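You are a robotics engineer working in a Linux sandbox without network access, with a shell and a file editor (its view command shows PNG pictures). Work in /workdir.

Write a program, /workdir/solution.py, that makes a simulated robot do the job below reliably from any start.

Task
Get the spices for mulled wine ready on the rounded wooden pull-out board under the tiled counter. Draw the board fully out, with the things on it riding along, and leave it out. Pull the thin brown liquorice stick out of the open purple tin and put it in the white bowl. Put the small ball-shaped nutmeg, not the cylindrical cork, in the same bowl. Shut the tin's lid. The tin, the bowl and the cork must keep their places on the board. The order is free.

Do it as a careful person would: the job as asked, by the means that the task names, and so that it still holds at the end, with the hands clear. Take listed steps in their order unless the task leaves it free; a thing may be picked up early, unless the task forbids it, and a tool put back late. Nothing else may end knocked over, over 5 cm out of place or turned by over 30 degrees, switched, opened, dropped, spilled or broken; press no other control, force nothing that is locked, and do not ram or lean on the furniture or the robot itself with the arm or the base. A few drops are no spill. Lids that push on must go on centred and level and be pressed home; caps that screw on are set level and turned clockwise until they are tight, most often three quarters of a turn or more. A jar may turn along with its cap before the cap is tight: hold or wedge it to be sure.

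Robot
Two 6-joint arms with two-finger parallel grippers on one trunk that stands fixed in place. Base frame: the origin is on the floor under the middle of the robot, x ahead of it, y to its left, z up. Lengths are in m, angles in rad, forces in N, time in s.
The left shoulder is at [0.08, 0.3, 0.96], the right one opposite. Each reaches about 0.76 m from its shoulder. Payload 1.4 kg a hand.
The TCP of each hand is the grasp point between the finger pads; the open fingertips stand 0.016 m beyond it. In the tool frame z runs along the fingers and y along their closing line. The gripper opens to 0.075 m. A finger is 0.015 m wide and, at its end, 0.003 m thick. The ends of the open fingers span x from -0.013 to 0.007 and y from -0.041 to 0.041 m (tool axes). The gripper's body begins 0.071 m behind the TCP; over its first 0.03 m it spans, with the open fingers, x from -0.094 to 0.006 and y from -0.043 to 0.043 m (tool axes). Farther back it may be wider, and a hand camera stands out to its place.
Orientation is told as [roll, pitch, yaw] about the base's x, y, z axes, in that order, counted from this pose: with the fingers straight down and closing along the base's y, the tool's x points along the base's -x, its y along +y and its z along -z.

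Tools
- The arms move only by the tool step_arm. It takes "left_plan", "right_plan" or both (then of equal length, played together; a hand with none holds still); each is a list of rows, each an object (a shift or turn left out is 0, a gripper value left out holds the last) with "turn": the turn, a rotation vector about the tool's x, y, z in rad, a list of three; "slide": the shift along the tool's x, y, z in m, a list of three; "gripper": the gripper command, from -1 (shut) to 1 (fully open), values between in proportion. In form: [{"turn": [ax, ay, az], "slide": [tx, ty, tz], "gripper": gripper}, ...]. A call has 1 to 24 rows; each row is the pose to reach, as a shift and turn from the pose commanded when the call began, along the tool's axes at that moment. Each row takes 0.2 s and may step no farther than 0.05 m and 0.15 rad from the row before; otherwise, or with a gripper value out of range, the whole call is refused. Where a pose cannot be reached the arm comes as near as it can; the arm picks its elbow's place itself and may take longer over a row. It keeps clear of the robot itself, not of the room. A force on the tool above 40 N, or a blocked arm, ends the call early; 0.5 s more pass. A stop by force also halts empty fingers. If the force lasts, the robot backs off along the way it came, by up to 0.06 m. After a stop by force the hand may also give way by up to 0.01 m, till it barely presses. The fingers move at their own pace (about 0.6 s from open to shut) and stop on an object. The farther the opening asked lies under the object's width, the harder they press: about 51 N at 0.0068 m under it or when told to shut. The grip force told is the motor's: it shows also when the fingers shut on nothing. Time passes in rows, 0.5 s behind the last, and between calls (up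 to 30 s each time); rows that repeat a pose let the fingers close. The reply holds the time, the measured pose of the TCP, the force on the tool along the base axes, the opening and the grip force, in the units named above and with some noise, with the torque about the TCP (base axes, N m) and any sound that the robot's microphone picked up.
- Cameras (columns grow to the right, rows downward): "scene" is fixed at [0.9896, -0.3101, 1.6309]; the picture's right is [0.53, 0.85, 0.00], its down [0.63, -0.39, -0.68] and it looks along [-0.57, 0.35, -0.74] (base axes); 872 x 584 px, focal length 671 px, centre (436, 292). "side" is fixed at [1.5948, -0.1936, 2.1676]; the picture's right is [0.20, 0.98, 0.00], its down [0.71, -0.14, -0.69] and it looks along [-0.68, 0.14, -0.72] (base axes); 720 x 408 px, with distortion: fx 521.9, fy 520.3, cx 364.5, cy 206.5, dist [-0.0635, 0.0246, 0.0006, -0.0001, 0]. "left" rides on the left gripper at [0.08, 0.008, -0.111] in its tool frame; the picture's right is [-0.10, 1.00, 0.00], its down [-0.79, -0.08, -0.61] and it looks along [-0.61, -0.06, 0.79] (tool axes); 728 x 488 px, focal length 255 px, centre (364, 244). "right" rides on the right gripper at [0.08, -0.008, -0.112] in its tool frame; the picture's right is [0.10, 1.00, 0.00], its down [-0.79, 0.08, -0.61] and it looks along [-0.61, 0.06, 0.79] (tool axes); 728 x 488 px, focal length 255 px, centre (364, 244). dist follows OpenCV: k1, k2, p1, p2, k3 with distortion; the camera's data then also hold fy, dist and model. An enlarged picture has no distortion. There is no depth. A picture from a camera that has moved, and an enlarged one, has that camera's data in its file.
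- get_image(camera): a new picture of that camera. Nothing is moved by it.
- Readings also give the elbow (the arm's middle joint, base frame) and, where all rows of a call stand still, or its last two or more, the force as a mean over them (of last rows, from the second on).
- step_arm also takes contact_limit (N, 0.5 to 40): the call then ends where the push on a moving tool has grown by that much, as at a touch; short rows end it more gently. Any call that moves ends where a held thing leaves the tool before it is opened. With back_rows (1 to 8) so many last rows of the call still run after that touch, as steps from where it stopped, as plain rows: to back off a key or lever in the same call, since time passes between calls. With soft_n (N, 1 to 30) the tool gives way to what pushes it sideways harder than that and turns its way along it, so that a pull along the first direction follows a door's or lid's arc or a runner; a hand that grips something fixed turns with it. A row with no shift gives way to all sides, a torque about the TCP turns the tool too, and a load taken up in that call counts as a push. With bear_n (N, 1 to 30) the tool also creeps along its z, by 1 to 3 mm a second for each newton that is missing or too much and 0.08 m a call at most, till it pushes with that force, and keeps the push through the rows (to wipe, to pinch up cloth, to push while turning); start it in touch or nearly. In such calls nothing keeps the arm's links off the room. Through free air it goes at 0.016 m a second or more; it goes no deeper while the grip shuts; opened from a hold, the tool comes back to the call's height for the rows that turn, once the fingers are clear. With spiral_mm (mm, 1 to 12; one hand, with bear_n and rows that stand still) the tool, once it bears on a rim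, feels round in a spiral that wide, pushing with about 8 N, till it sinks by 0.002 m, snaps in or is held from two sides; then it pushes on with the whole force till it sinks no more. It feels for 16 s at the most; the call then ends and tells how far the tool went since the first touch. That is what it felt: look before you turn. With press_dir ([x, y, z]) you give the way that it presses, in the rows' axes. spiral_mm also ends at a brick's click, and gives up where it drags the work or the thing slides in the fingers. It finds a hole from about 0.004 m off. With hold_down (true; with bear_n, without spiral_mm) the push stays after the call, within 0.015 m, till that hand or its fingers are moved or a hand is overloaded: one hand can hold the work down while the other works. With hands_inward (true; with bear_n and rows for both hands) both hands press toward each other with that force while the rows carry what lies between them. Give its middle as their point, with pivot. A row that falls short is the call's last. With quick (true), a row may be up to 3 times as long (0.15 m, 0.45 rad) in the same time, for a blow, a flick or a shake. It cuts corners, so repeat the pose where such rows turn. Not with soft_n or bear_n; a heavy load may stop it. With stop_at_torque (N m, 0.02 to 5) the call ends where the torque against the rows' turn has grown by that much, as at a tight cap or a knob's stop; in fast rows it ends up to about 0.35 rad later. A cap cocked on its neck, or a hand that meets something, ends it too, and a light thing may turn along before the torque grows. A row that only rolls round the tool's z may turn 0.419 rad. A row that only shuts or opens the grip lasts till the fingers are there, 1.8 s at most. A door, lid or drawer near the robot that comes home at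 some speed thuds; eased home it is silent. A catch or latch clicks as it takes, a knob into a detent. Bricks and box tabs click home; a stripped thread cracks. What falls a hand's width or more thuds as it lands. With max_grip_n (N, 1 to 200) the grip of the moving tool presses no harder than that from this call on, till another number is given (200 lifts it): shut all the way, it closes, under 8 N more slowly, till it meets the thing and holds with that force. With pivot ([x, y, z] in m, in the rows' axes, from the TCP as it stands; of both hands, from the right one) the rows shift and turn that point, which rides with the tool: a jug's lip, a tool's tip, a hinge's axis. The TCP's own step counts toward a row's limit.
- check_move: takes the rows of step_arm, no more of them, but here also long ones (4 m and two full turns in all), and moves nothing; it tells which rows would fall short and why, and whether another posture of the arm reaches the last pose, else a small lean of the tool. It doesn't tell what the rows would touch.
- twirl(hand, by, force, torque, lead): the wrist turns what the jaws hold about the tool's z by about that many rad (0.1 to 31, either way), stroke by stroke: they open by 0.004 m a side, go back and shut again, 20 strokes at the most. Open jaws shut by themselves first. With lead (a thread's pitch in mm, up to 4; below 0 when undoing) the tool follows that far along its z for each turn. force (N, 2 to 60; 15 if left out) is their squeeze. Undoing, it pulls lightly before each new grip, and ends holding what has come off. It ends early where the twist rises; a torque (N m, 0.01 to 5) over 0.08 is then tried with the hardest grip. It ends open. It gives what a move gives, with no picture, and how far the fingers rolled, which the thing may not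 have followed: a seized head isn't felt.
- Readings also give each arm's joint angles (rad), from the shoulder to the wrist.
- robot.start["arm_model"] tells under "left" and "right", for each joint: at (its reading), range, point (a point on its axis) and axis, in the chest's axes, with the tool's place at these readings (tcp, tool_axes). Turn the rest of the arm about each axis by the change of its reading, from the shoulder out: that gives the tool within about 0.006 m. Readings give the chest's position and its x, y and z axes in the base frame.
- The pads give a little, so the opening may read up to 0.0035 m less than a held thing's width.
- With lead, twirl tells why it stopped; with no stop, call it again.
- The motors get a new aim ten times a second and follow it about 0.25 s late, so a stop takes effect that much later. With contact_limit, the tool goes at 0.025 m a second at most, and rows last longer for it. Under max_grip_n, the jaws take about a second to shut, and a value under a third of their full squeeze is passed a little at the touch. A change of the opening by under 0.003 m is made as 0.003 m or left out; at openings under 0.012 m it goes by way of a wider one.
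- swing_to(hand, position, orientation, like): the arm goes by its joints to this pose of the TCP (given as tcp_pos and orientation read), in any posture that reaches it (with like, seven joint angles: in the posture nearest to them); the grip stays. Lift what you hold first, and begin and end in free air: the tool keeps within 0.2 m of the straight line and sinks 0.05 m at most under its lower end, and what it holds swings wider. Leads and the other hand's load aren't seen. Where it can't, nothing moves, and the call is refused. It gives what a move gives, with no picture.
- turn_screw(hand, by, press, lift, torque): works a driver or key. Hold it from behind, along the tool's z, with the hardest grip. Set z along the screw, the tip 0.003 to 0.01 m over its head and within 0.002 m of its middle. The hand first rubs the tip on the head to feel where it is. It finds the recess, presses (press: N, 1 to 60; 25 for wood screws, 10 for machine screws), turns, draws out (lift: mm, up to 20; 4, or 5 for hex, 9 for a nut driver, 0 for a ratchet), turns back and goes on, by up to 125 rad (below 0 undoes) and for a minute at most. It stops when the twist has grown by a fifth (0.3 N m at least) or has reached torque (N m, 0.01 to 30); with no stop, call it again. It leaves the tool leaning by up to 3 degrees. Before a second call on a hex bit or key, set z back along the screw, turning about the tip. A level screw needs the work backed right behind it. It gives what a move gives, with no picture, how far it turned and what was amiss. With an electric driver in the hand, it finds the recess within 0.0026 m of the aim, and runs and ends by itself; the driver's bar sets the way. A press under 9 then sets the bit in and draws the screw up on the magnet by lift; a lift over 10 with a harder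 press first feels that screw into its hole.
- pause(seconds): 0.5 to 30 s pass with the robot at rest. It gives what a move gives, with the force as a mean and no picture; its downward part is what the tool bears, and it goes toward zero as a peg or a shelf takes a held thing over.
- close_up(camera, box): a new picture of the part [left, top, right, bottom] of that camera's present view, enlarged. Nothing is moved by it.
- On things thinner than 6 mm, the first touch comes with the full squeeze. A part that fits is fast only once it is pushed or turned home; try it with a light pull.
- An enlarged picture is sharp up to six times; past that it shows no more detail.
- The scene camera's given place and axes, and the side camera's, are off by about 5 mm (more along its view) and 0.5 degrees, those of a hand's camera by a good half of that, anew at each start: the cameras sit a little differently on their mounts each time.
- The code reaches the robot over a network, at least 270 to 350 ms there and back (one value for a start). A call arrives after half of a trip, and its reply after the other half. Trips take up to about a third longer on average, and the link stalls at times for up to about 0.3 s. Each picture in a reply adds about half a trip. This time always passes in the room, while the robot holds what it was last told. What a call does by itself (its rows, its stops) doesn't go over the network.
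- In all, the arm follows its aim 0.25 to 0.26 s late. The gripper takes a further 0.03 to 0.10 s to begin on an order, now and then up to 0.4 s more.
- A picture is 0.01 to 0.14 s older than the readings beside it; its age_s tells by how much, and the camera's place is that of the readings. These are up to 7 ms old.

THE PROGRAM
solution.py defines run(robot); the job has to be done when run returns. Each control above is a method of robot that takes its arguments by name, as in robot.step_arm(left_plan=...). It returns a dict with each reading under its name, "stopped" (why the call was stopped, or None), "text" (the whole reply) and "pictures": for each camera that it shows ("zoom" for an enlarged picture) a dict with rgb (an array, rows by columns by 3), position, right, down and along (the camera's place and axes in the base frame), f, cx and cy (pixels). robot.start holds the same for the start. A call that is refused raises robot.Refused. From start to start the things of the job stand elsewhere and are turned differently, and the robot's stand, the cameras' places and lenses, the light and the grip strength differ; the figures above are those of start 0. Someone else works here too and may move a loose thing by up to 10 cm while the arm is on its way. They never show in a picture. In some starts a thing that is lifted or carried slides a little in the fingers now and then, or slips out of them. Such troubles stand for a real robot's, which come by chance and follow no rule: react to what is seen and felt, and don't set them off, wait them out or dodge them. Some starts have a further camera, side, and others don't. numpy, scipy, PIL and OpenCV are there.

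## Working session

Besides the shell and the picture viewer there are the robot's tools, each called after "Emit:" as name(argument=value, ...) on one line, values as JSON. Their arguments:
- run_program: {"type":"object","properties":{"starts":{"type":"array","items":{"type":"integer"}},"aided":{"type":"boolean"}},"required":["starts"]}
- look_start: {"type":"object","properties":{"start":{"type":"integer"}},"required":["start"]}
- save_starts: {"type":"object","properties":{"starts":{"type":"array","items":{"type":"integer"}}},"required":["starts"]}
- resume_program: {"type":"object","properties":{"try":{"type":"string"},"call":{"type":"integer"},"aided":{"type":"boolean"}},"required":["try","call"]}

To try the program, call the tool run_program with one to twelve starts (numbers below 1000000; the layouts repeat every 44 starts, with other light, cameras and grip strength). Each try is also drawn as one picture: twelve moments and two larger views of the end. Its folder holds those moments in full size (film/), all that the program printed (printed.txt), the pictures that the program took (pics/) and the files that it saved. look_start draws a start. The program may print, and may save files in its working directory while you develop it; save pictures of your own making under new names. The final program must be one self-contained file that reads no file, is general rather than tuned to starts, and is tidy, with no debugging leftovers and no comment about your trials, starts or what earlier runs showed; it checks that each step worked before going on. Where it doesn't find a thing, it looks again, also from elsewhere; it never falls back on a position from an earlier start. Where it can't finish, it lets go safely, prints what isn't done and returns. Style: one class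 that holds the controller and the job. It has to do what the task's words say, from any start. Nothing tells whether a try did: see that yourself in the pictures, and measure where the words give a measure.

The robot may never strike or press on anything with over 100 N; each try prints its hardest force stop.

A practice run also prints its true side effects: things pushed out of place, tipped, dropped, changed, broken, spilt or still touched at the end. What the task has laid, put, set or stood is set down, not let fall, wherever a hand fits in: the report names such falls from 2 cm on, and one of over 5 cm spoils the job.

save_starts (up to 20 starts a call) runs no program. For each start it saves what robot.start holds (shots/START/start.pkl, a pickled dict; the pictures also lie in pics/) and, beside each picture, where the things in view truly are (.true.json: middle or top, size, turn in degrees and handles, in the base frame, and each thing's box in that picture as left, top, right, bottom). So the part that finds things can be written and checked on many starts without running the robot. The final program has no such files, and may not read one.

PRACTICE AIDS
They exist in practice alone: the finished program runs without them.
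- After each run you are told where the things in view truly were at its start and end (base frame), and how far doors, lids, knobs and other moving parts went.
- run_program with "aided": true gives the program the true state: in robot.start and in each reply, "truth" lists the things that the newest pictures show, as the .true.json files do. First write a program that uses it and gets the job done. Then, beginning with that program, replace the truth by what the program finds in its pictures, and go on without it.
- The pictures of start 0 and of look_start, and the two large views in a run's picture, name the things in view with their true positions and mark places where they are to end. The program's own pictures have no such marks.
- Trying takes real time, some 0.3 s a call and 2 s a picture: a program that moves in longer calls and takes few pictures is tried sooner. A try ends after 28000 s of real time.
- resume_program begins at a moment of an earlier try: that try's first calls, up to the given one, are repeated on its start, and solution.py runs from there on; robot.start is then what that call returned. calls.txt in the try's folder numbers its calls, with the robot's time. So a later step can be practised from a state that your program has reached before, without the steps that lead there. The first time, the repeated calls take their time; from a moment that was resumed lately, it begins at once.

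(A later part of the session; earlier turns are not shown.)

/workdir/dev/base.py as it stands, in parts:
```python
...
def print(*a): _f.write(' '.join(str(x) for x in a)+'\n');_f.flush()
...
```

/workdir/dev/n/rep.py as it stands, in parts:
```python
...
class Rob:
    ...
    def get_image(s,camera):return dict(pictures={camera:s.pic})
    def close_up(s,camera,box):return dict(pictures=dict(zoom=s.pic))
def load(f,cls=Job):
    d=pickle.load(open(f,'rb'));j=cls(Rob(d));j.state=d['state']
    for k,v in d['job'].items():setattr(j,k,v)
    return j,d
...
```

```bash
cd /workdir/dev/n; sed -n 760,1090p job.py; cat wrap.py
```

```text
        for where, near in searches:
            score, frame = self.search(view, name, where, near)
            margin = score - NEEDED[name][where] + KNOWN * (near is not None)
            if margin > 0 and not (name == "nutmeg" and where == "board" and self.like_cork(view, frame, score)):
                finds.append((margin, frame, where))
        if finds:
            _, self.things[name], self.whereabouts[name] = max(finds, key=lambda find: find[0])
        return bool(finds)

    def like_cork(self, view, frame, score):
        """Whether the cork's outline fits there almost as well as a ball's with this score."""
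        return self.search(view, "cork", "board", frame)[0] > score - 0.1

    def spot(self, name, cameras):
        """Looks for a thing with these cameras as they stand, and for the cork till that is found.

        From the fixed cameras' height the cork can look like a ball, so they seek the nutmeg only beside it.
        """
        for camera in cameras:
            anywhere = name not in self.things or "cork" not in self.things or self.whereabouts[name] == "board"
            around = np.vstack(self.parts("tin", "bowl", *["board"] * anywhere))
            view = self.look(camera, around[apply(inv(self.frames["counter"]), around)[:, 0] > 0])
            if view is None:
                continue
            cork_known = "cork" in self.things or self.recognise(view, "cork")
            if (cork_known or name == "stick" or camera in HANDS) and self.recognise(view, name):
                return True
        return False

    def locate(self, name):
        """Finds a thing: as the cameras stand, then with the arms out of the way, then from close by."""
        if self.working and name in self.things and self.spot(name, [self.working]):
            return
        self.park()
        if self.spot(name, self.fixed_cameras):
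            return
        tin = self.frames["tin"]
        likely = self.things[name][:3, 3] if name in self.things else tin[:3, 3] + 0.1 * tin[:3, 0] * (name == "nutmeg")
        for target in (likely, tin[:3, 3], self.frames["bowl"][:3, 3]):
            for hand in HANDS:
                for side in (0.0, 0.6, -0.6):
                    self.peer(hand, target, side)
                    if self.spot(name, [hand]):
                        return
        self.things.clear()
        raise RuntimeError(f"the {name} is nowhere to be seen")

    def survey(self):
        """Takes the arms aside, and finds the tin, the bowl, the counter's edge and the board."""
        for hand in HANDS:
            self.centre_camera(hand)
            self.play(hand, [PARKED], 0.035)
        for camera in self.fixed_cameras:
            self.frames = {}
            view = self.picture(camera, grid((0.2, 0.9), (-0.6, 0.6), [BOARD_TOP]))
            purple = np.uint8((view["hues"][PURPLE] > 0.25) & view["clear"])
            _, _, sizes, centres = cv2.connectedComponentsWithStats(purple)
            if len(sizes) < 2:
                continue
            eye = view["frame"][:3, 3]
            ray = view["frame"][:3, :3] @ np.append(centres[1 + sizes[1:, -1].argmax()] - view["centre"], view["f"])
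            middle = eye + ray * (BOARD_TOP + 0.06 - eye[2]) / ray[2] - 0.06 * Z
            around = pose(middle) @ turn(Z, np.arange(12) * np.pi / 6)
            if not (self.fit(view, "tin", around @ pose(-0.02 * X), (0.02, 0.02, 0.2))
                    and self.fit(view, "bowl", around @ pose(0.22 * X), (0.06, 0.06, 0.001))):
                continue
            self.fit(view, "tin", [self.frames["tin"]], (0.01, 0.01, 0.1))
            guesses = self.frames["tin"] @ pose(np.outer([-0.08, -0.13], X))
            if not self.fit(view, "counter", guesses, (0.03, 0.001, 0.02), 0.25):
                continue
            middle = (inv(self.frames["counter"]) @ (self.frames["tin"] + self.frames["bowl"]) / 2)[1, 3]
            guesses = self.frames["counter"] @ pose(grid((0.02, 0.05, 0.1, 0.17), middle + np.array([-0.04, 0.04]), [0]))
            if self.fit(view, "board", guesses, (0.03, 0.04, 0.001), 0.3):
                self.look("scene")
                return True
        return False

    # The job

    def pull(self, hand, outward, room):
        """Pulls at the board in short steps. Gives how far the hand came and whether it met the stop."""
        start, moved = self.tool(hand)[:3, 3], [0.0, 0.0]
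        for asked in np.arange(0.01, room + 0.1, 0.01):
            slide = self.tool(hand)[:3, :3].T @ outward * 0.01
            self.step(hand, [{"slide": (slide * share).tolist()} for share in (0.5, 1)])
            moved.append((self.tool(hand)[:3, 3] - start) @ outward)
            if self.opening(hand) < BOARD_THICKNESS / 2:
                break
            if self.state["stopped"] or asked - moved[-1] > 0.05:
                return moved[-1], moved[-1] > room - 0.04
            if moved[-1] > room - 0.04 and asked > 0.025 and moved[-1] - moved[-3] < 0.01:
                return moved[-1], True
        return moved[-1], False

    def draw_board(self):
        """Tells whether the board is at its stop; if not, pinches its edge and pulls it there."""
        if self.drawn is not None:
            self.park()
            self.look("scene")
            back = (self.drawn - self.travels()).min()
            if back < 0.006:
                return True
            self.frames["board"], self.drawn = self.frames["board"] @ pose(-back * X), None
        hand, board = "right", self.frames["board"]
        outward, room = board[:3, 0], BOARD_OUT - (inv(self.frames["counter"]) @ board)[0, 3]
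        self.spot("nutmeg", self.fixed_cameras)
        self.calibrate(hand)
        angle, swing, tilt, side = np.radians(grid(range(-30, 61, 5), range(-30, 31, 10), (0, 6, 12), (-90, 90))).T
        rim = np.c_[np.cos(angle), np.sin(angle)]
        normal = unit(np.c_[rim / BOARD_FRONT, 0 * angle])
        inside = np.c_[rim * BOARD_FRONT, 0 * angle - BOARD_THICKNESS / 2] - 0.022 * normal
        heading = np.arctan2(-normal[:, 1], -normal[:, 0]) + swing
        grips = pose(inside) @ pointing(heading, np.pi / 2 - tilt) @ turn(Z, side)
        shifts = np.stack([0.07 * normal, 0 * normal, 0 * normal + (room + 0.02) * X, 0.06 * normal + room * X], 1)
        routes = board @ pose(shifts) @ grips[:, None]
        bonus = -0.03 * tilt - 0.005 * np.abs(swing) - 0.003 * np.abs(angle - 0.35)
        k = self.choose(hand, routes, bonus, FULLY_OPEN, 0.02, False)[1]
        if k is None:
            raise RuntimeError("the board's edge is out of reach")
        self.grip(hand, FULLY_OPEN)
        self.approach(hand, routes[k, 0])
        self.slide(hand, routes[k, 1])
        self.grip(hand, 0.0)
        moved, at_stop = self.pull(hand, outward, room)
        self.slide(hand, pose(-0.012 * outward * at_stop) @ self.tool(hand))
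        self.grip(hand, FULLY_OPEN)
        self.slide(hand, pose(board[:3, :3] @ shifts[k, 0]) @ self.tool(hand))
        if self.ride(moved * outward) @ outward > moved - 0.02 and at_stop:
            self.drawn = self.travels()
        return self.drawn is not None

    def travels(self):
        """How far the tin and the bowl are from the counter's edge."""
        return np.array([(inv(self.frames["counter"]) @ self.frames[name])[0, 3] for name in ("tin", "bowl")])

    def ride(self, guess):
        """Measures how far the board has carried its things, and moves their models along."""
        tin, corners = self.frames["tin"], np.vstack(self.parts("tin", "bowl"))
        view = self.picture("scene", np.vstack([corners, corners + guess]))
        bowl = self.frames.pop("bowl")
        if not self.fit(view, "tin", pose(np.outer([1, 0.7, 0.35, 0], guess)) @ tin, (0.02, 0.008, 0.03)):
            self.frames["tin"] = pose(guess) @ tin
        shift = (self.frames["tin"] - tin)[:3, 3]
        self.frames.update(bowl=pose(shift) @ bowl, board=pose(shift) @ self.frames["board"])
        self.things = {name: pose(shift) @ frame for name, frame in self.things.items()}
        self.fit(view, "bowl", [self.frames["bowl"]], (0.01, 0.01, 0.001))
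        return shift

    def hand_for(self, name):
        """The hand that takes a thing best, and if it can, straight on to the bowl."""
        merits = {}
        for hand in HANDS:
            merit, route = self.plan_grasp(hand, name, self.things[name], self.whereabouts[name])
            if route is not None:
                merits[hand] = merit + 0.006 * (self.plan_into_bowl(hand, name, self.things[name], route[-1])[0] > 0.004)
        if not merits:
            self.things.clear()
            raise RuntimeError(f"no hand can get at the {name}")
        return max(merits, key=merits.get)

    def hover(self, hand, name):
        """Brings the hand over a thing and looks at it again, till it lies as planned. Gives the way down."""
        where = self.whereabouts[name]
        for _ in range(4):
            planned = self.things[name]
            route = self.plan_grasp(hand, name, planned, where)[1]
            if route is None:
                break
            self.approach(hand, route[0])
            self.spot(name, [hand] + self.fixed_cameras)
            if name not in self.things or self.whereabouts[name] != where:
                break
            move = inv(planned) @ self.things[name]
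            if norm(move[:3, 3] * [0.4 if name == "stick" else 1, 1, 1]) < 0.008 and abs(move[1, 0]) < 0.15:
                return pose((self.things[name] - planned)[:3, 3]) @ route
        raise RuntimeError(f"the {name} isn't where the {hand} hand can take it")

    def pick(self, name):
        """Sets the fingertips down on both sides of a thing, grips it and lifts it."""
        hand = self.hand_for(name)
        self.calibrate(hand)
        self.grip(hand, OPENINGS[name])
        route = self.hover(hand, name)
        self.settle(hand, route[0])
        self.slide(hand, route[2])
        self.settle(hand, route[2], 0.0015)
        self.slide(hand, pose(0.005 * Z) @ route[3], pace=0.006)
        self.press(hand, 2)
        self.grip(hand, 0.0, 25)
        self.held = name, inv(route[3]) @ self.things.pop(name)
        self.check_hold(hand)
        self.slide(hand, route[0])
        self.settle(hand, route[0], 0.005)

    def check_hold(self, hand):
        name = self.held[0]
        if not 0.8 < self.opening(hand) / CAPSULES[name][1] < 3:
            self.held = None
            raise RuntimeError(f"the {hand} hand doesn't hold the {name}")

    def put_down(self, hand):
        """Sets the held thing down in the bowl or, if that is out of reach, on the board for the other hand."""
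        self.check_hold(hand)
        (name, grasp), tool = self.held, self.tool(hand)
        merit, route, frame = self.plan_into_bowl(hand, name, tool @ grasp, tool)
        where = "bowl" if merit > (0.0 if hand == "right" else 0.004) else "board"
        if where == "board":
            _, route, frame = self.plan_relay(hand, name, tool @ grasp, tool)
        if route is None:
            raise RuntimeError(f"no place to set the {name} down")
        bowl = self.frames["bowl"]
        self.approach(hand, route[0])
        self.check_hold(hand)
        self.look("scene")
        if norm((self.frames["bowl"] - bowl)[:3, 3]) > 0.015:
            raise RuntimeError("the bowl has been moved")
        self.slide(hand, route[2])
        self.slide(hand, route[3], pace=0.006)
        self.settle(hand, route[3], 0.004)
        self.grip(hand, self.opening(hand) + 0.014)
        self.held, self.things[name], self.whereabouts[name] = None, frame, where
        self.slide(hand, route[0])

    def bring(self, name, *goals):
        """Tells whether a thing is seen on one of these surfaces; if not, moves it on."""
        if not self.held:
            self.locate(name)
            if self.whereabouts[name] in goals:
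                return True
            self.pick(name)
        self.put_down(self.working)
        return False

    def lid_angle(self):
        """Finds the tin anew, and the angle at which its lid's outline shows best."""
        view, fits = self.picture("scene", np.vstack(self.parts("tin", "bowl"))), []
        tin = self.frames["tin"]
        for self.lid in np.radians([0, 30, 55, 80, 95, 110]):
            self.fit(view, "tin", [tin], (0.015, 0.015, 0.1))
            fits.append((self.outline_merit(view), self.frames["tin"]))
        self.frames["tin"] = max(fits, key=lambda fit: fit[0])[1]
        merits = {}
        for self.lid in np.radians([0, 4, 8, 12, *range(20, 111, 10)]):
            merits[self.lid] = self.outline_merit(view)
        return max(merits, key=merits.get)

    def outline_merit(self, view):
        points, normals, hues = self.edges(view, "tin")
        drop, seen = contrast(view, project(view, points), normals, hues, 4)
        return (np.clip(drop, 0, 0.3) - 0.15)[seen].sum()

    def shut_lid(self):
        """Tells whether the lid is seen to be shut; if not, guides it down with the shut fingers."""
        self.park()
        self.lid = self.lid_angle()
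        if self.lid == 0:
            return True
        lid = self.lid
        arc = turn(Y, np.linspace(lid, 0, 9)) @ pose([-0.08, 0, LID_THICKNESS + 0.002])
        tips = (self.frames["tin"] @ pose(HINGE) @ arc)[:, :3, 3]
        tips = np.vstack([tips[0] + 0.04 * self.lid_frame()[:3, 2], tips, tips[-1] + 0.06 * Z])
        swing, tilt = grid(np.linspace(-0.6, 0.6, 9), np.radians([48, 55, 62, 69])).T
        axes = pose(axes=self.frames["tin"][:3, :3]) @ pointing(np.pi + swing, tilt) @ pose(-0.016 * Z)
        routes, bonus = pose(tips) @ axes[:, None], -0.005 * np.abs(swing) - 0.01 * np.abs(tilt - 0.96)
        self.lid = 0.0
        plans = {hand: self.choose(hand, routes[:, :-2], bonus - 0.01 * (hand == "left"), 0.0) for hand in HANDS}
        self.lid, hand = lid, max(HANDS, key=lambda arm: plans[arm][0])
        if plans[hand][1] is None:
            raise RuntimeError("the lid is out of reach")
        route = routes[plans[hand][1]]
        self.calibrate(hand)
        self.grip(hand, 0.0)
        self.approach(hand, route[0])
        self.slide(hand, *route[1:-1], pace=0.008)
        self.press(hand, 9)
        self.lid = 0.0
        self.slide(hand, route[-1])
        return False

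    def back_off(self):
        """Draws an empty working hand back from whatever it has met."""
        hand = self.working
        if self.held and self.opening(hand) < 0.8 * CAPSULES[self.held[0]][1]:
            self.held = None
        if hand and not self.held:
            self.grip(hand, min(self.opening(hand) + 0.02, FULLY_OPEN))
            self.step(hand, [{"slide": [0, 0, -0.01 * row]} for row in range(1, 6)])

    def let_go(self):
        """Lowers a thing that is still held till it touches, and opens the hand."""
        if self.held:
            hand = self.working
            down, height = -self.tool(hand)[2, :3], self.tool(hand)[2, 3] - BOARD_TOP - 0.012
            self.step(hand, [{"slide": (down * depth).tolist()} for depth in np.linspace(0, height, 24)], contact_limit=15)
            self.held = None
            self.back_off()

    def withdraw(self):
        self.park()
        return True

    def persist(self, tries, step, *arguments):
        """Repeats a step till it tells that it is done."""
        for _ in range(tries):
            try:
                if step(*arguments):
                    return True
            except (RuntimeError, self.robot.Refused) as trouble:
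                print(trouble)
                self.back_off()
        self.let_go()
        return False

    def run(self):
        """Goes through the job twice: the second round finds that each part still holds, or mends it."""
        done = dict.fromkeys(("board out", "lid shut", "nutmeg in the bowl", "stick in the bowl"), False)
        for _ in range(2 * self.persist(3, self.survey)):
            done["board out"] = self.persist(4, self.draw_board)
            if self.persist(8, self.bring, "stick", "board", "bowl"):
                done["lid shut"] = self.persist(5, self.shut_lid)
            for name in ("nutmeg", "stick"):
                done[f"{name} in the bowl"] = self.persist(8, self.bring, name, "bowl")
        self.persist(3, self.withdraw)
        missing = [goal for goal, reached in done.items() if not reached]
        print("Not done: " + ", ".join(missing) if missing else "Done.")


def run(robot):
    Job(robot).run()
# practice wrapper: logs what job.py does, saves views for replay
import sys,pickle,copy,time,traceback,builtins
import numpy as np, cv2
import job
from job import *
np.set_printoptions(precision=1,suppress=True,linewidth=200)
NAMES={'stick':'liquorice root','nutmeg':'nutmeg'}
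class Proxy:
    def __init__(s,r): s.r=r;s.start=r.start;s.Refused=r.Refused;s.T={};s.n=0;s.note(r.start)
    def note(s,o):
        s.fresh=set()
        tr=o.get('truth') or []
        tr=tr['things'] if isinstance(tr,dict) else tr
        for t in tr: s.T[t['name']]=t;s.fresh.add(t['name'])
        if o.get('pictures'): s.pics=o['pictures']
    def __getattr__(s,k):
        f=getattr(s.r,k)
        def g(**a):
            o=f(**a);s.n+=1;s.note(o);return o
        return g
class Logged(Job):
    def __init__(s,r):
        s.f=open('log.txt','w',buffering=1);s.k=0;s.depth=0;Job.__init__(s,Proxy(r));job.print=lambda *a:(s.log('PRINT',*a),builtins.print(*a))
    def log(s,*a): print('%3d %5.1f'%(s.robot.n,s.state['time_s']),' '*s.depth,*a,file=s.f)
    def off(s):
        T=s.robot.T
        return np.r_[s.frames['tin'][:2,3]-T['sweet tin']['centre'][:2],0] if 'sweet tin' in T and 'tin' in s.frames else np.zeros(3)
    def step(s,hand,rows,**o):
        Job.step(s,hand,rows,**o);st=s.state
        x=[l[:200] for l in st['text'].split('\n') if 'heard' in l or 'reach' in l or 'short' in l]
        if st['stopped'] or x: s.log('!!',hand,st['stopped'],x,'F',np.array(st[hand+'_force']))
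    def grip(s,hand,o,force=200):
        Job.grip(s,hand,o,force);s.log('grip',hand,'%.3f -> %.4f'%(o,s.opening(hand)),'F',np.array(s.state[hand+'_force']))
    def slide(s,hand,*tools,**k):
        Job.slide(s,hand,*tools,**k);m=(s.tool(hand)-tools[-1])[:3,3]*1e3
        if s.verbose:s.log('slide miss',m,'F',np.array(s.state[hand+'_force']))
    verbose=False
    def travel(s,hand,goal):
        rec=[];pl=s.play;s.play=lambda h,p,pc:(rec.append(p),pl(h,p,pc))
        try:Job.travel(s,hand,goal)
        finally: del s.play
        g=s.clearance(hand,rec[0],s.opening(hand));m=(s.tool(hand)-s.chain(hand,goal)[0])[:3,3]*1e3
        if s.held or g.min()<.025 or norm(m)>12:s.log('travel',hand,'gap %.0f (ends %.0f %.0f)'%(g.min()*1e3,g[0]*1e3,g[-1]*1e3),'miss',m)
    def align(s,*a):
        r=Job.align(s,*a);s.al=r;return r
    def picture(s,camera,around=None):
        before=copy.deepcopy({k:getattr(s,k) for k in('camera_shift','error','doubt','frames','things','whereabouts','lid','held','working')})
        v=Job.picture(s,camera,around);p=s.robot.pics;p=dict(p.get('zoom') or p[camera]);p['rgb']=cv2.imencode('.png',p['rgb'])[1]
        s.k+=1;v['id']=s.k
        pickle.dump(dict(camera=camera,around=around,pic=p,job=before,state={k:x for k,x in s.state.items() if k!='pictures'},T=s.robot.T,fresh=s.robot.fresh,caller=[f.name for f in traceback.extract_stack() if f.filename.endswith('job.py')],
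            start={k:({c:{a:(b if a!='rgb' else b.shape) for a,b in q.items()} for c,q in x.items()} if k=='pictures' else x) for k,x in s.robot.start.items()}),open('v%03d.pkl'%s.k,'wb'))
        return v
    def look(s,camera,around=None):
        t=s.tool(camera) if camera in HANDS else s.frames['tin'].copy()
        v=Job.look(s,camera,around)
        if camera in HANDS:
            n=s.tool(camera);s.log('look#%d'%s.k,camera,'%d/%d'%s.al[2:],'OK' if v['matched'] else 'NOMATCH','d',(n-t)[:3,3]*1e3,np.degrees(turn_vector(n@inv(t))),'err',np.degrees(s.error[camera][:6]),s.error[camera][6:]*1e3)
        else:s.log('look#%d'%s.k,camera,'%d/%d'%s.al[2:],v is not None,'dtin',(s.frames['tin']-t)[:2,3]*1e3,'off',s.off()[:2]*1e3)
        return v
    def press(s,hand,force):
        a=s.tool(hand);Job.press(s,hand,force);b=s.tool(hand)
        s.log('press',force,'d',(b-a)[:3,3]*1e3,'tips %.1f'%(1e3*apply(b,np.vstack(finger_blocks(s.opening(hand))[:2]))[:,2].min()),'F',np.array(s.state[hand+'_force']))
    def hover(s,hand,name):
        s.route=Job.hover(s,hand,name);return s.route
    def check_hold(s,hand):
        if getattr(s,'route',None) is not None:
            s.log('grasp miss',(inv(s.route[3])@s.tool(hand))[:3,3]*1e3,np.degrees(turn_vector(inv(s.route[3])@s.tool(hand))));s.route=None
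        Job.check_hold(s,hand)
    def recognise(s,view,name):
        s.sr=[];r=Job.recognise(s,view,name);T=s.robot.T;t=T.get(NAMES.get(name,name));e=''
        if r and t:
            f=s.things[name];e='err %s'%((f[:3,3]-t['centre']-s.off())*1e3).round()+(' dyaw %.0f'%((np.degrees(np.arctan2(f[1,0],f[0,0]))-t['yaw']+90)%180-90) if name=='stick' else '')
        s.log('  rec',name,s.whereabouts[name] if r else 'NO',' '.join(s.sr),e,'' if NAMES.get(name,name) in s.robot.fresh else '(unseen)');return r
    def search(s,view,name,where,near=None):
        sc,f=Job.search(s,view,name,where,near);s.sr.append('%s:%.2f'%(where[:3] if near is None else 'near'+name[0],sc));return sc,f
    def xsearch(s,view,name,where,near=None):
        sc,f=Job.search(s,view,name,where,near);T=s.robot.T;t=T.get(NAMES.get(name)) or next((x for k,x in T.items() if name in k),None)
        e=''
        if t: e='err %s'%((f[:3,3]-t['centre']-s.off())*1e3)+(' dyaw %.0f'%((np.degrees(np.arctan2(f[1,0],f[0,0]))-t['yaw']+90)%180-90) if name=='stick' else '')
        s.log('  search' if near is None else '  near',name,where,'%.2f'%sc,e or (f[:3,3]*1e3).round());return sc,f
    def lid_angle(s):
        a=Job.lid_angle(s);s.log('lid#%d'%s.k,round(np.degrees(a)),s.robot.T.get('sweet tin lid',{}).get('now'));return a
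    def pull(s,*a):
        r=Job.pull(s,*a);s.log('pull',r,'room %.3f'%a[2],'F',np.array(s.state['right_force']));return r
    def ride(s,g):
        r=Job.ride(s,g);s.log('ride#%d'%s.k,r*1e3,g*1e3,s.robot.T.get('pull-out board',{}).get('now'));return r
    def plan_grasp(s,hand,name,frame,where):
        r=Job.plan_grasp(s,hand,name,frame,where)
        if not s.quiet:s.log('plan',hand,name,where,'%.0f'%(r[0]*1e3),'' if r[1] is None else 'tilt %.0f'%np.degrees(np.arccos(-r[1][-1][2,2])))
        return r
    quiet=False
    def plan_relay(s,*a):
        s.quiet=True;r=Job.plan_relay(s,*a);s.quiet=False;s.log('relay %.0f'%(r[0]*1e3));return r
    def plan_into_bowl(s,*a):
        r=Job.plan_into_bowl(s,*a);s.log('bowlplan',a[0],'%.0f'%(r[0]*1e3));return r
def traced(n):
    def f(s,*a):
        s.log('>',n,*[x for x in a if isinstance(x,str)]);s.depth+=1
        try:return getattr(Job,n)(s,*a)
        finally:s.depth-=1
    setattr(Logged,n,f)
for n in 'draw_board pick put_down locate shut_lid back_off let_go'.split():traced(n)
def run(robot):
    j=Logged(robot);t=time.process_time()
    try:j.run()
    except Exception:
        j.log(traceback.format_exc());raise
    j.log('cpu %.0f'%(time.process_time()-t))

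class Assisted(Logged):
    """practice only: wrong detections are replaced by the truth; extra pictures are taken"""
    def true(s,name):
        tn=NAMES.get(name,name)
        if tn not in s.robot.fresh: return None
        t=s.robot.T[tn];f=pose(np.array(t['centre'])+s.off())
        f=f@turn(Z,np.radians(t['yaw'])) if name=='stick' else f@turn(Y,np.pi/2*(name=='cork'))
        p=f[:3,3];w='bowl' if norm((p-s.frames['bowl'][:3,3])[:2])<.055 else 'tin' if (np.abs((inv(s.frames['tin'])@f)[:2,3])<TIN_HALF).all() else 'board'
        return f,w
    def recognise(s,view,name):
        r=Logged.recognise(s,view,name);t=s.true(name)
        if r and t is not None and not(norm((inv(t[0])@s.things[name])[:3,3]*[.4 if name=='stick' else 1,1,.3])<(.03 if t[1]=='bowl' else .02) and s.whereabouts[name]==t[1]):
            s.log('WRONG',name)
        return r
def run_assisted(robot):
    j=Assisted(robot);t=time.process_time()
    try:j.run()
    except Exception:
        j.log(traceback.format_exc());raise
    j.log('cpu %.0f'%(time.process_time()-t))
```

```bash
cd /workdir; head -60 runs/016_start11/log.txt | cut -c1-260; ls runs/016_start11 | head -80
```

```text
  4   4.2  look#2 scene 2/60 True dtin [-1.1 -0.3] off [-5.4  9. ]
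  4   4.2  > draw_board
  5   4.2   look#3 scene 53/85 True dtin [0.3 0.3] off [-5.1  9.3]
  5   4.2     rec cork board boa:0.60 err [ 2. -3.  2.] (unseen)
  5   4.2     rec nutmeg NO tin:0.23 bow:-0.21 boa:0.38  
  6   4.2   look#4 side 146/156 True dtin [0. 0.] off [-5.1  9.3]
  6   4.2     rec nutmeg board tin:0.33 bow:0.00 boa:0.60 nearc:0.27 err [-3. -0.  1.] 
 10  15.6   look#5 right 179/194 OK d [ -0.7  -8.  -11.7] [-3.5  3.9  1.1] err [-0.3  0.7 -0.1  4.6 -0.6 -1.3] [11.1  3.4  2.7]
 13  19.0   look#6 right 134/140 OK d [-0.3 -0.2 -0.2] [-0.2  0.3 -0.1] err [-0.1  0.7 -0.1  5.  -0.4 -1.1] [12.3  3.1  2.9]
 14  20.9   grip right 0.075 -> 0.0749 F [-0.9  0.9  0.5]
 15  25.7   !! right stopped in row 19 (right hand): the force on the tool passed its limit at 40 N (the readings are from after the stop); the commanded pose is now the measured one [] F [-4.7  1.3 -1.2]
 15  25.7  PRINT the right arm was stopped: stopped in row 19 (right hand): the force on the tool passed its limit at 40 N (the readings are from after the stop); the commanded pose is now the measured one
 15  25.7  > back_off
 16  27.0   !! right stopped in row 1 (right hand): the force on the tool passed its limit at 40 N (the readings are from after the stop); the commanded pose is now the measured one [] F [ 0.8 -0.1 -3.3]
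 16  27.0   grip right 0.075 -> 0.0749 F [ 0.8 -0.1 -3.3]
 17  28.9  > draw_board
 18  28.9   look#7 scene 54/85 True dtin [-0.3  0.1] off [-5.5  9.4]
 18  28.9     rec nutmeg board nearn:0.39 nearc:0.11 tin:0.22 bow:-0.21 boa:0.39 err [ 1. -5.  1.] 
 19  31.4   grip right 0.075 -> 0.0749 F [ 8.5 -3.2 -2.8]
 20  32.9   travel right gap 32 (ends 99 32) miss [ 0.2 -2.  11.9]
 22  35.5   !! right stopped in row 1 (right hand): the force on the tool passed its limit at 40 N (the readings are from after the stop); the commanded pose is now the measured one [] F [ 9.9 -2.7 -6.7]
 22  35.5  PRINT the right arm was stopped: stopped in row 1 (right hand): the force on the tool passed its limit at 40 N (the readings are from after the stop); the commanded pose is now the measured one
 22  35.5  > back_off
 23  36.7   grip right 0.075 -> 0.0749 F [10.6 -2.3 -7.8]
 24  38.6  > draw_board
 25  38.6   look#8 scene 55/85 True dtin [-0.1  0. ] off [-5.5  9.4]
 25  38.6     rec nutmeg board nearn:0.39 nearc:0.13 tin:0.23 bow:-0.21 boa:0.34 err [ 1. -5.  1.] 
 26  41.3   grip right 0.075 -> 0.0749 F [ 9.  -1.8 -5.2]
 27  42.6   travel right gap 32 (ends 76 32) miss [ 3.6 -3.9 24.2]
 32  50.6   !! right stopped in row 1 (right hand): the force on the tool passed its limit at 40 N (the readings are from after the stop); the commanded pose is now the measured one [] F [ 2.6 -0.3 -1.8]
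 32  50.6   grip right 0.000 -> 0.0281 F [ 2.6 -0.3 -1.8]
 54  79.5   !! right None ['right hand out of reach, approached as far as the arm can: row 1 (row 1: joint 4, 5 at its end (1 is at the shoulder); short by 0.006 m and 0.017 rad)'] F [ 2.9 -0.5 -2.7]
 54  79.5   pull (np.float64(0.20529761832906018), True) room 0.143 F [ 2.9 -0.5 -2.7]
 56  82.5   grip right 0.075 -> 0.0749 F [ 2.4 -1.5 -3.7]
 58  84.6   ride#9 [-0.2 -0.3  0. ] [-141.7 -148.6    0. ] 0.05
 58  84.6  > draw_board
 59  84.6   look#10 scene 58/88 True dtin [0.3 0.2] off [-5.5  9.3]
 59  84.6     rec nutmeg board nearn:0.35 nearc:0.11 tin:0.27 bow:-0.21 boa:0.33 err [ 4. -9.  1.] 
 60  88.1   grip right 0.075 -> 0.0749 F [-1.9  3.9  2.5]
 66  97.7   grip right 0.000 -> 0.0281 F [-11.2   0.8   1.7]
 86 123.7   pull (np.float64(0.16323483757493845), True) room 0.143 F [14.2  9.5 -2.3]
 88 126.5   grip right 0.075 -> 0.0745 F [-1.9  1.6  1.5]
 89 128.0   !! right None ['right hand out of reach, approached as far as the arm can: row 3 (row 3: joint 4 at its end (1 is at the shoulder); short by 0.012 m and 0.017 rad)'] F [-2.2  3.1  3. ]
 90 128.0   ride#11 [-108.  -106.9    0. ] [-112.6 -118.1    0. ] 0.2
 90 128.0  > locate stick
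 91 133.7   travel right gap 22 (ends 22 141) miss [ 1.5 -0.9 -3.2]
 92 133.7   look#12 scene 69/104 True dtin [ 1.1 -0.6] off [-6.4  7.9]
 92 133.7     rec stick tin tin:0.38 bow:-0.12 boa:0.21 err [-4.  5.  0.] dyaw 2 
 92 133.7  > pick stick
 92 133.7   plan right stick tin 10 tilt 14
 92 133.7   bowlplan right 14
 92 133.7   plan left stick tin 10 tilt 21
 92 133.7   bowlplan left -inf
 94 141.7   look#13 right 196/235 OK d [0.1 1.5 0.4] [ 0.2 -0.  -0.4] err [-0.2  0.7 -0.2  5.  -0.5 -0.8] [11.9  4.8  2.6]
 95 143.8   grip right 0.026 -> 0.0255 F [-1.  -1.1  0.1]
 95 143.8   plan right stick tin 10 tilt 14
 97 149.0   look#14 right 154/277 OK d [ 3.1 -0.4 -1.6] [ 0.  -0.6  0.1] err [-0.4  1.1 -0.6  4.5 -0.1 -1.1] [10.8  4.7  2.9]
 97 149.0     rec stick tin nears:0.60 tin:0.60 bow:0.01 boa:0.16 err [-2.  1.  0.] dyaw 0 
106 163.0   press 2 d [  2.1   2.7 -10.1] tips 803.8 F [0.8 0.3 4.2]
107 165.2   grip right 0.000 -> 0.0091 F [-5.  -3.7  2.6]
calls.txt
film
film.png
log.txt
pics
printed.txt
solution.py
v001.pkl
v002.pkl
v003.pkl
v004.pkl
v005.pkl
v006.pkl
v007.pkl
v008.pkl
v009.pkl
v010.pkl
v011.pkl
v012.pkl
v013.pkl
v014.pkl
v015.pkl
v016.pkl
v017.pkl
v018.pkl
v019.pkl
v020.pkl
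v021.pkl
v022.pkl
v023.pkl
v024.pkl
v025.pkl
v026.pkl
v027.pkl
v028.pkl
v029.pkl
v030.pkl
```

```bash
cd /workdir; head -50 runs/016_start3/log.txt | cut -c1-260; head -50 runs/016_start3/calls.txt | cut -c1-200
```

```text
  4   4.1  look#2 scene 104/107 True dtin [-0.9 -0.9] off [ 5.5 -0.6]
  4   4.1  > draw_board
  5   4.1   look#3 scene 115/118 True dtin [1.  0.8] off [6.5 0.2]
  5   4.1     rec cork board boa:0.57  (unseen)
  5   4.1     rec nutmeg board tin:0.22 bow:-0.30 boa:0.60 nearc:0.21 err [-0. -2.  1.] 
  8  13.3   look#4 right 149/176 OK d [  7.5  -9.6 -11.3] [-1.5  0.5  2.1] err [-0.6  0.8  0.4  0.2 -1.6 -2.4] [ 5.8 -5.7 -0.5]
 11  17.1   look#5 right 133/167 OK d [4.8 4.9 0.4] [-0.3  0.7 -0. ] err [-0.3  0.7 -0.1  1.3 -1.2 -2.2] [13.3 -3.1 -0.7]
 12  18.9   grip right 0.075 -> 0.0749 F [0.8 2.1 0.8]
 13  23.7   travel right gap 34 (ends 39 34) miss [ -1.3  -4.8 -13.2]
 16  28.5   grip right 0.000 -> 0.0000 F [-6.2 -5.1  1.9]
 17  29.8   pull (np.float64(0.00020877204035060396), False) room 0.145 F [ 8.2 -0.1 -6.2]
 19  33.2   grip right 0.075 -> 0.0749 F [ 1.  -0.3 -0.3]
 21  35.3   ride#6 [18.6 19.1  0. ] [-0.1 -0.2  0. ] 0.0218
 21  35.3  > draw_board
 22  35.3   look#7 scene 119/119 True dtin [-0.5 -1.1] off [ 4.6 -1.8]
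 22  35.3     rec nutmeg board nearn:0.60 nearc:0.24 tin:0.28 bow:-0.29 boa:0.60 nearc:0.25 err [ 1. -1.  1.] 
 23  38.2   grip right 0.075 -> 0.0749 F [ 4.6  0.3 -4.2]
 27  44.5   grip right 0.000 -> 0.0309 F [-2.4 -0.8  0.4]
 48  71.5   pull (np.float64(0.182736647606488), True) room 0.172 F [18.8 11.3 -8.3]
 50  74.7   grip right 0.075 -> 0.0749 F [ 0.3  0.7 -1. ]
 52  76.8   ride#8 [-124.  -126.9    0. ] [-123.2 -134.9    0. ] 0.2
 52  76.8  > locate stick
 54  81.7   look#9 scene 77/77 True dtin [-0.2  0.3] off [ 6.4 -2.4]
 54  81.7     rec stick tin tin:0.39 bow:-0.07 boa:0.24 err [ 2. -1.  0.] dyaw -1 
 54  81.7  > pick stick
 54  81.7   plan right stick tin -inf 
 54  81.7   plan left stick tin 7 tilt 34
 54  81.7   bowlplan left -inf
 57  88.2   look#10 left 117/117 OK d [ 5.  -8.8  3.4] [ 1.8 -2.6 -0.6] err [ 0.9  0.1 -0.2 -1.5  2.5 -1.3] [-0.7 -6.4 -0. ]
 61  92.7   look#11 left 142/154 OK d [-0.7 -0.2 -0.1] [ 0.4  0.2 -0.1] err [ 0.9  0.2 -0.4 -1.1  2.5 -1.5] [-0.7 -7.6  0.4]
 62  94.8   grip left 0.026 -> 0.0260 F [-2.2  1.4 -3. ]
 62  94.8   plan left stick tin 7 tilt 34
 63  98.5   travel left gap 28 (ends 66 28) miss [ 2.9  2.8 11.5]
 65  99.8   look#12 left 186/220 OK d [1.6 4.7 0. ] [-0.4 -0.5 -0. ] err [ 0.   0.2 -0.3 -1.7  1.9 -2.2] [-4.5 -9.2  0.4]
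 65  99.8     rec stick tin nears:0.41 err [ 3. -4.  0.] dyaw 2 
 70 109.2   press 2 d [ 1.1 -1.8 -5. ] tips 804.1 F [2.1 0.1 4.1]
 71 110.9   grip left 0.000 -> 0.0091 F [-2.   0.8  2.8]
 71 110.9   grasp miss [-3.2 -0.5  2.2] [-0.1 -1.1  0. ]
 74 115.7  > put_down left
 74 115.7   bowlplan left -inf
 74 115.7   relay 13
 75 121.6   travel left gap 33 (ends 37 33) miss [-1.4  5.2 -3.3]
 77 122.7   look#13 scene 59/60 True dtin [ 2.7 -0.7] off [ 6.1 -2.1]
 80 128.4   grip left 0.023 -> 0.0229 F [-3.2  1.   1.4]
 81 130.5  > locate stick
 82 130.5   look#14 left 129/152 OK d [-2.5 -1.1 -0.3] [-0.3  0.1 -0.5] err [-0.1 -0.2  0.8 -1.9  1.6 -3. ] [ -4.2 -10.9   1.1]
 82 130.5     rec stick board nears:0.60 tin:0.00 bow:0.00 boa:0.60 err [-1.  1.  0.] dyaw 1 
 82 130.5  > shut_lid
 84 136.3   lid#15 110 110.0
 87 142.4   look#16 right 156/169 OK d [ 0.4 -2.  -0.3] [-0.2 -0.1  0.3] err [-0.   0.7 -0.3  1.5 -1.1 -2.4] [15.  -6.  -1.6]
1 2.0 s step_arm
2 4.1 s step_arm
3 4.5 s close_up
4 6.5 s close_up
5 7.1 s close_up
6 12.2 s step_arm
7 13.3 s step_arm
8 13.7 s get_image
9 15.9 s step_arm
10 17.1 s step_arm
11 17.4 s get_image
12 18.9 s step_arm
13 23.7 s step_arm
14 24.9 s step_arm
15 27.0 s step_arm
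16 28.5 s step_arm
17 29.8 s step_arm
18 30.8 s step_arm
19 33.2 s step_arm
20 35.3 s step_arm
21 35.6 s close_up
22 36.5 s close_up
23 38.2 s step_arm
24 39.6 s step_arm
25 40.9 s step_arm
26 43.0 s step_arm
27 44.5 s step_arm
28 45.8 s step_arm
29 47.0 s step_arm
30 48.3 s step_arm
31 49.6 s step_arm
32 50.9 s step_arm
33 52.1 s step_arm
34 53.4 s step_arm
35 54.7 s step_arm
36 56.0 s step_arm
37 57.3 s step_arm
38 58.6 s step_arm
39 59.8 s step_arm
40 61.1 s step_arm
41 62.5 s step_arm
42 63.8 s step_arm
43 65.0 s step_arm
44 66.3 s step_arm
45 67.7 s step_arm
46 68.9 s step_arm
47 70.2 s step_arm
48 71.5 s step_arm
49 72.8 s step_arm
50 74.7 s step_arm
```

```bash
cd /workdir; ls runs/016_start11/film runs/016_start11/pics | head -80; cat runs/016_start11/printed.txt
```

```text
runs/016_start11/film:
00_0s.png
01_19s.png
02_43s.png
03_60s.png
04_76s.png
05_94s.png
06_120s.png
07_142s.png
08_168s.png
09_197s.png
10_250s.png
11_285s.png

runs/016_start11/pics:
000_left.json
000_left.png
000_right.json
000_right.png
000_scene.json
000_scene.png
000_side.json
000_side.png
003_zoom.json
003_zoom.png
004_zoom.json
004_zoom.png
006_zoom.json
006_zoom.png
007_zoom.json
007_zoom.png
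012_right.json
012_right.png
016_right.json
016_right.png
022_zoom.json
022_zoom.png
031_zoom.json
031_zoom.png
072_zoom.json
072_zoom.png
073_zoom.json
073_zoom.png
111_zoom.json
111_zoom.png
114_zoom.json
114_zoom.png
117_right.json
117_right.png
120_right.json
120_right.png
141_zoom.json
141_zoom.png
146_right.json
146_right.png
149_zoom.json
149_zoom.png
153_right.json
153_right.png
162_zoom.json
162_zoom.png
163_zoom.json
163_zoom.png
167_right.json
167_right.png
170_right.json
170_right.png
186_zoom.json
186_zoom.png
192_right.json
192_right.png
193_right.json
193_right.png
196_zoom.json
196_zoom.png
197_zoom.json
197_zoom.png
199_zoom.json
199_zoom.png
200_zoom.json
the right arm was stopped: stopped in row 19 (right hand): the force on the tool passed its limit at 40 N (the readings are from after the stop); the commanded pose is now the measured one
the right arm was stopped: stopped in row 1 (right hand): the force on the tool passed its limit at 40 N (the readings are from after the stop); the commanded pose is now the measured one
Done.
```

View /workdir/runs/016_start11/film.png

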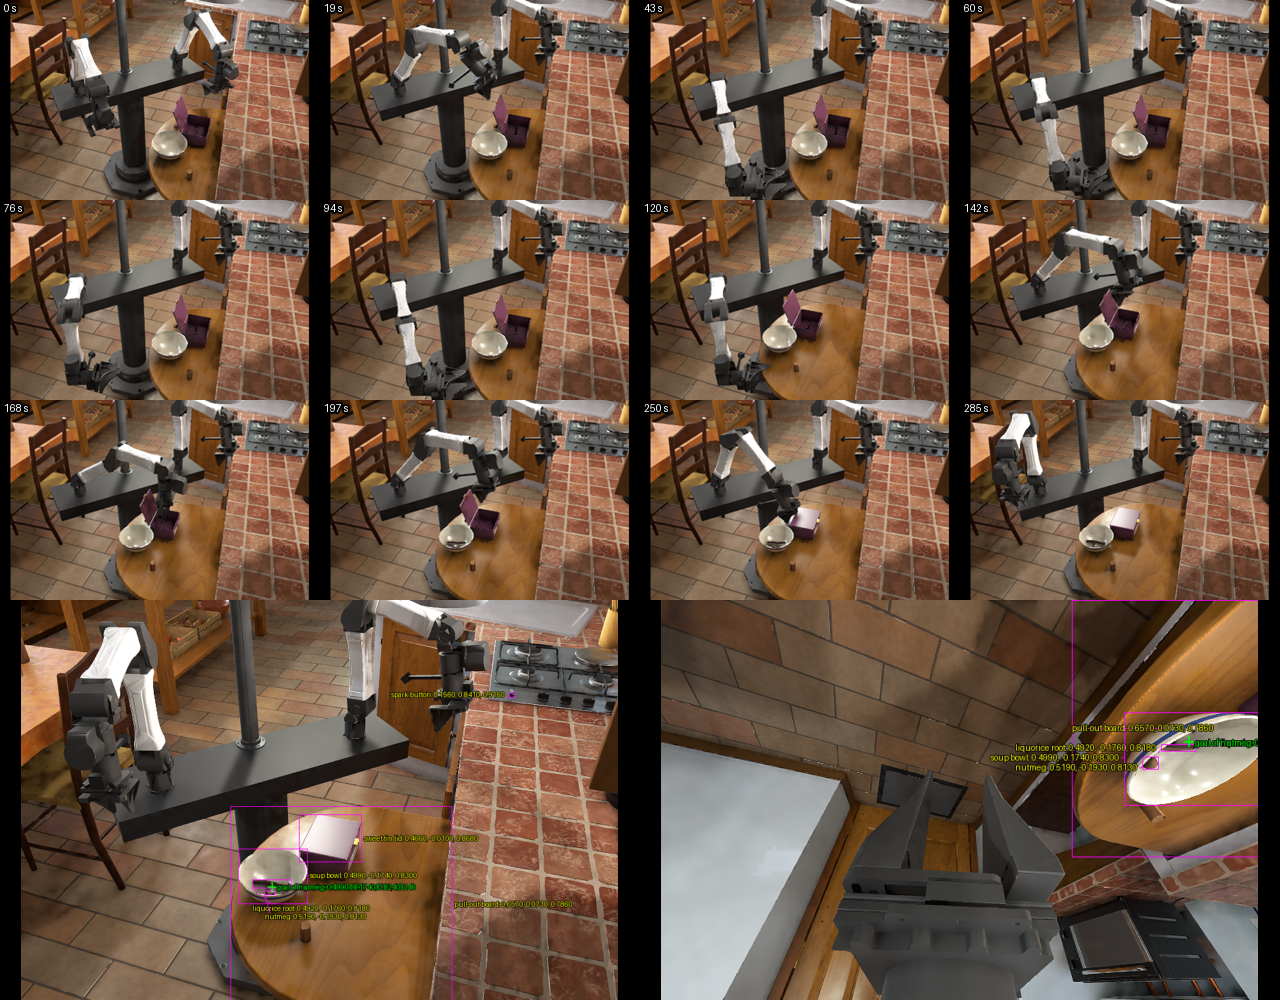

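```bash
cd /workdir/dev/n; cat rep.py; cat s2.py; cat > q1.py <<'E'
import pickle,numpy as np,sys
np.set_printoptions(precision=3,suppress=True,linewidth=200)
for k in (6,7,8,9,10,11):
    d=pickle.load(open('/workdir/runs/016_start11/v%03d.pkl'%k,'rb'))
    s=d['state'];print(k,s['time_s'],np.array(s['right_joint angles']),np.array(s['right_tcp_pos']),np.array(s['right_orientation']),s['right_force'])
print(np.array(d['start']['arm_model']['right']['range']))
print(d['job']['frames']['board'],d['T']['pull-out board'])
E
python3 q1.py
```

```text
# replay helpers
from job import *
import job,pickle,sys,glob,copy
from core import mont
np.set_printoptions(precision=1,suppress=True,linewidth=220)
class Rob:
    Refused=KeyError
    def __init__(s,d):
        s.start=copy.deepcopy(d['start'])
        for c,p in s.start['pictures'].items(): p['rgb']=np.zeros(p['rgb'],np.uint8)
        s.pic=dict(d['pic'],rgb=cv2.imdecode(d['pic']['rgb'],1))
    def get_image(s,camera):return dict(pictures={camera:s.pic})
    def close_up(s,camera,box):return dict(pictures=dict(zoom=s.pic))
def load(f,cls=Job):
    d=pickle.load(open(f,'rb'));j=cls(Rob(d));j.state=d['state']
    for k,v in d['job'].items():setattr(j,k,v)
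    return j,d
def wire(im,v,parts,c=(0,255,0)):
    for p in parts:
        p=p[(p-v['frame'][:3,3])@v['frame'][:3,2]>.005]
        if len(p)>2:cv2.polylines(im,[cv2.convexHull(np.round(project(v,p)).astype(np.int32))],True,c,1)
    return im
def bgr(p):return np.ascontiguousarray(p['rgb'][...,::-1]).copy()
from rep import *
ims=[]
for a in sys.argv[2:]:
    r,k=a.split(':');j,d=load('/workdir/runs/%s/v%03d.pkl'%(r,int(k)))
    im=bgr(j.robot.pic)
    v=j.look(d['camera'],d['around'])
    if v is not None:
        wire(im,v,j.parts('tin','bowl'))
        for n,f in j.things.items():
            for p in project(v,apply(f,j.spine(n))):cv2.circle(im,tuple(int(x) for x in p),1,(0,0,255),-1)
    cv2.putText(im,a+' '+d['camera'],(4,24),0,.7,(0,255,255),2);ims.append(im)
c=int(sys.argv[1]);mont(ims,c,min(728,1500//c))
6 19.0 [ 0.494  0.546  0.     0.956  0.941  1.215 -0.456] [ 0.498 -0.018  1.056] [-0.059 -0.768  1.105] [3.8, 2.7, 3.3]
7 28.9 [-0.302  1.496  0.     0.799 -0.775  0.274  1.278] [ 0.67  -0.31   0.854] [ 1.585 -0.342 -0.581] [10.3, -3.3, -5.2]
8 38.6 [-0.262  1.712  0.     0.719 -0.948  0.22   1.611] [ 0.639 -0.277  0.783] [ 1.59  -0.044 -0.482] [10.9, -2.8, -6.4]
9 84.6 [-0.51   1.45   0.     1.389 -1.532  0.042  1.765] [ 0.532 -0.371  0.794] [ 1.581 -0.072 -0.55 ] [-4.0, 4.9, 6.0]
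10 84.6 [-0.51   1.45   0.     1.389 -1.532  0.042  1.765] [ 0.532 -0.371  0.794] [ 1.581 -0.072 -0.55 ] [-4.0, 4.9, 6.0]
11 128.0 [-0.401  1.44   0.     1.361 -1.541  0.087  1.777] [ 0.55  -0.325  0.806] [ 1.597 -0.103 -0.487] [-2.2, 3.1, 3.0]
[[-2.583  3.019]
 [-1.536  2.059]
 [ 0.     0.   ]
 [ 0.035  3.054]
 [-1.536  1.536]
 [ 0.035  3.107]
 [-2.059  2.059]]
[[-0.69   0.724  0.     0.68 ]
 [-0.724 -0.69   0.     0.108]
 [ 0.     0.     1.     0.8  ]
 [ 0.     0.     0.     1.   ]] {'name': 'pull-out board', 'centre': [0.657, 0.073, 0.786], 'handles': [[0.387, -0.197, 0.786]], 'moves': 'slides', 'axis': [-0.71, -0.71, 0.0], 'now': 0.2, 'shut_open': [0.0, 0.2]}
```

```bash
cd /workdir; cat solution.py; cp solution.py dev/n/stub.py; cat > solution.py <<'E'
import numpy as np
def run(robot):
    s=robot.start
    print(s['text'])
    robot.get_image(camera='right')
    o=robot.close_up(camera='scene',box=[200,250,560,490])
    o=robot.get_image(camera='scene')
    print(o.get('truth'))
E
cat dev/n/t2.py
```

```text
import sys; sys.path.insert(0, '/workdir/dev/n')
from wrap import run_assisted as run
# kinematic dry run with the truth
from job import *
import job,pickle,sys,time
sys.path.insert(0,'..');import kin
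np.set_printoptions(precision=3,suppress=True,linewidth=220)
class Fake:
    Refused=KeyError
    def __init__(s,n): s.start=pickle.load(open(f'/workdir/shots/{n}/start.pkl','rb'))
class J(Job):
    def __init__(s,n):
        Job.__init__(s,Fake(n));s.state={k:v for k,v in s.state.items() if k!='pictures'};s.T=T=kin.truth(n);s.log=[]
        fr=lambda p,y=-135:pose([p[0],p[1],.8])@turn(Z,np.radians(y))
        s.frames['tin']=fr(T['sweet tin']['centre']);s.frames['bowl']=fr(T['soup bowl']['centre'])
        s.frames['board']=fr(np.array(T['pull-out board']['handles'][0])-.275*kin.U);s.frames['counter']=s.frames['board']@pose(-.025*X)
        s.things['stick']=pose(T['liquorice root']['centre'])@turn(Z,np.radians(T['liquorice root']['yaw']))
        for k,t in T.items():
            if 'cork' in k: s.things['cork']=pose(t['centre'])@turn(Y,np.pi/2)
        s.things['nutmeg']=pose([*T['nutmeg']['centre'][:2],.8105])
    def centre_camera(s,h):pass
    def survey(s):return True
    def play(s,hand,path,pace):
        q=np.zeros(7);q[JOINTS]=path[-1];s.state[hand+'_joint angles']=q
    def step(s,*a,**k):pass
    def travel(s,hand,goal):
        rec=[];pl=s.play
        s.play=lambda h,p,pc:(rec.append(p),pl(h,p,pc))
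        try:Job.travel(s,hand,goal)
        finally: del s.play
        g=s.clearance(hand,rec[0],s.opening(hand));P=s.chain(hand,rec[0])[0][:,:3,3]
        if s.held: s.log.append('carry[gap %.0f zmax %.0f edge %.0f]'%(g.min()*1e3,(P[:,2].max()-.8)*1e3,s.inside_edge(P).min()*1e3))
        elif g.min()<min(.015,g[-1]-.003): s.log.append('TRAVEL %.0f'%(g.min()*1e3))
    def grip(s,hand,o,force=200):
        s.state[hand+'_gripper_width']=o if o or force==200 else 2*CAPSULES[s.cur][1]
    def look(s,c,around=None):
        if c=='scene':return None
        s.error[c][0]=1e-9;s.doubt[c]=s.doubt[c]*.1
        return dict(matched=True)
    def spot(s,name,c):
        if name in s.things:s.cur=name
        return True
    def pull(s,hand,o,room):
        s.slide(hand,pose(.15*o)@s.tool(hand));t=s.tool(hand);l=inv(s.frames['board'])@t
        s.log.append('pull v%.2f'%l[1,3]);return .15,True
    def ride(s,g):
        for k in('tin','bowl','board'):s.frames[k]=pose(g)@s.frames[k]
        s.things={k:pose(g)@f for k,f in s.things.items()};return g
    def lid_angle(s):return s.lid
    def pick(s,name):
        Job.pick(s,name);h=s.working;t=s.tool(h)
        s.log.append('%s %s m%.0f tilt%.0f'%(h[0].upper(),name,s.merit[h,name]*1e3,np.degrees(np.arccos(-t[2,2]))))
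    merit={}
    def plan_grasp(s,hand,name,*a):
        r=Job.plan_grasp(s,hand,name,*a);s.merit[hand,name]=r[0];return r
    def plan_into_bowl(s,*a):
        r=Job.plan_into_bowl(s,*a);s.lm=r[0];return r
    def plan_relay(s,*a):
        r=Job.plan_relay(s,*a);s.lm=r[0];return r
    def put_down(s,h):
        n=s.held[0];Job.put_down(s,h);s.log.append('->%s m%.0f'%(s.whereabouts[n],s.lm*1e3))
    def shut_lid(s):
        r=Job.shut_lid(s)
        if not r:s.log.append('lid '+s.working[0].upper())
        return r
if __name__=='__main__':
  for n in map(int,sys.argv[1:]):
    j=J(n);t0=time.time();j.run();print(n,' | '.join(j.log),'%.0fs'%(time.time()-t0),flush=True)
```

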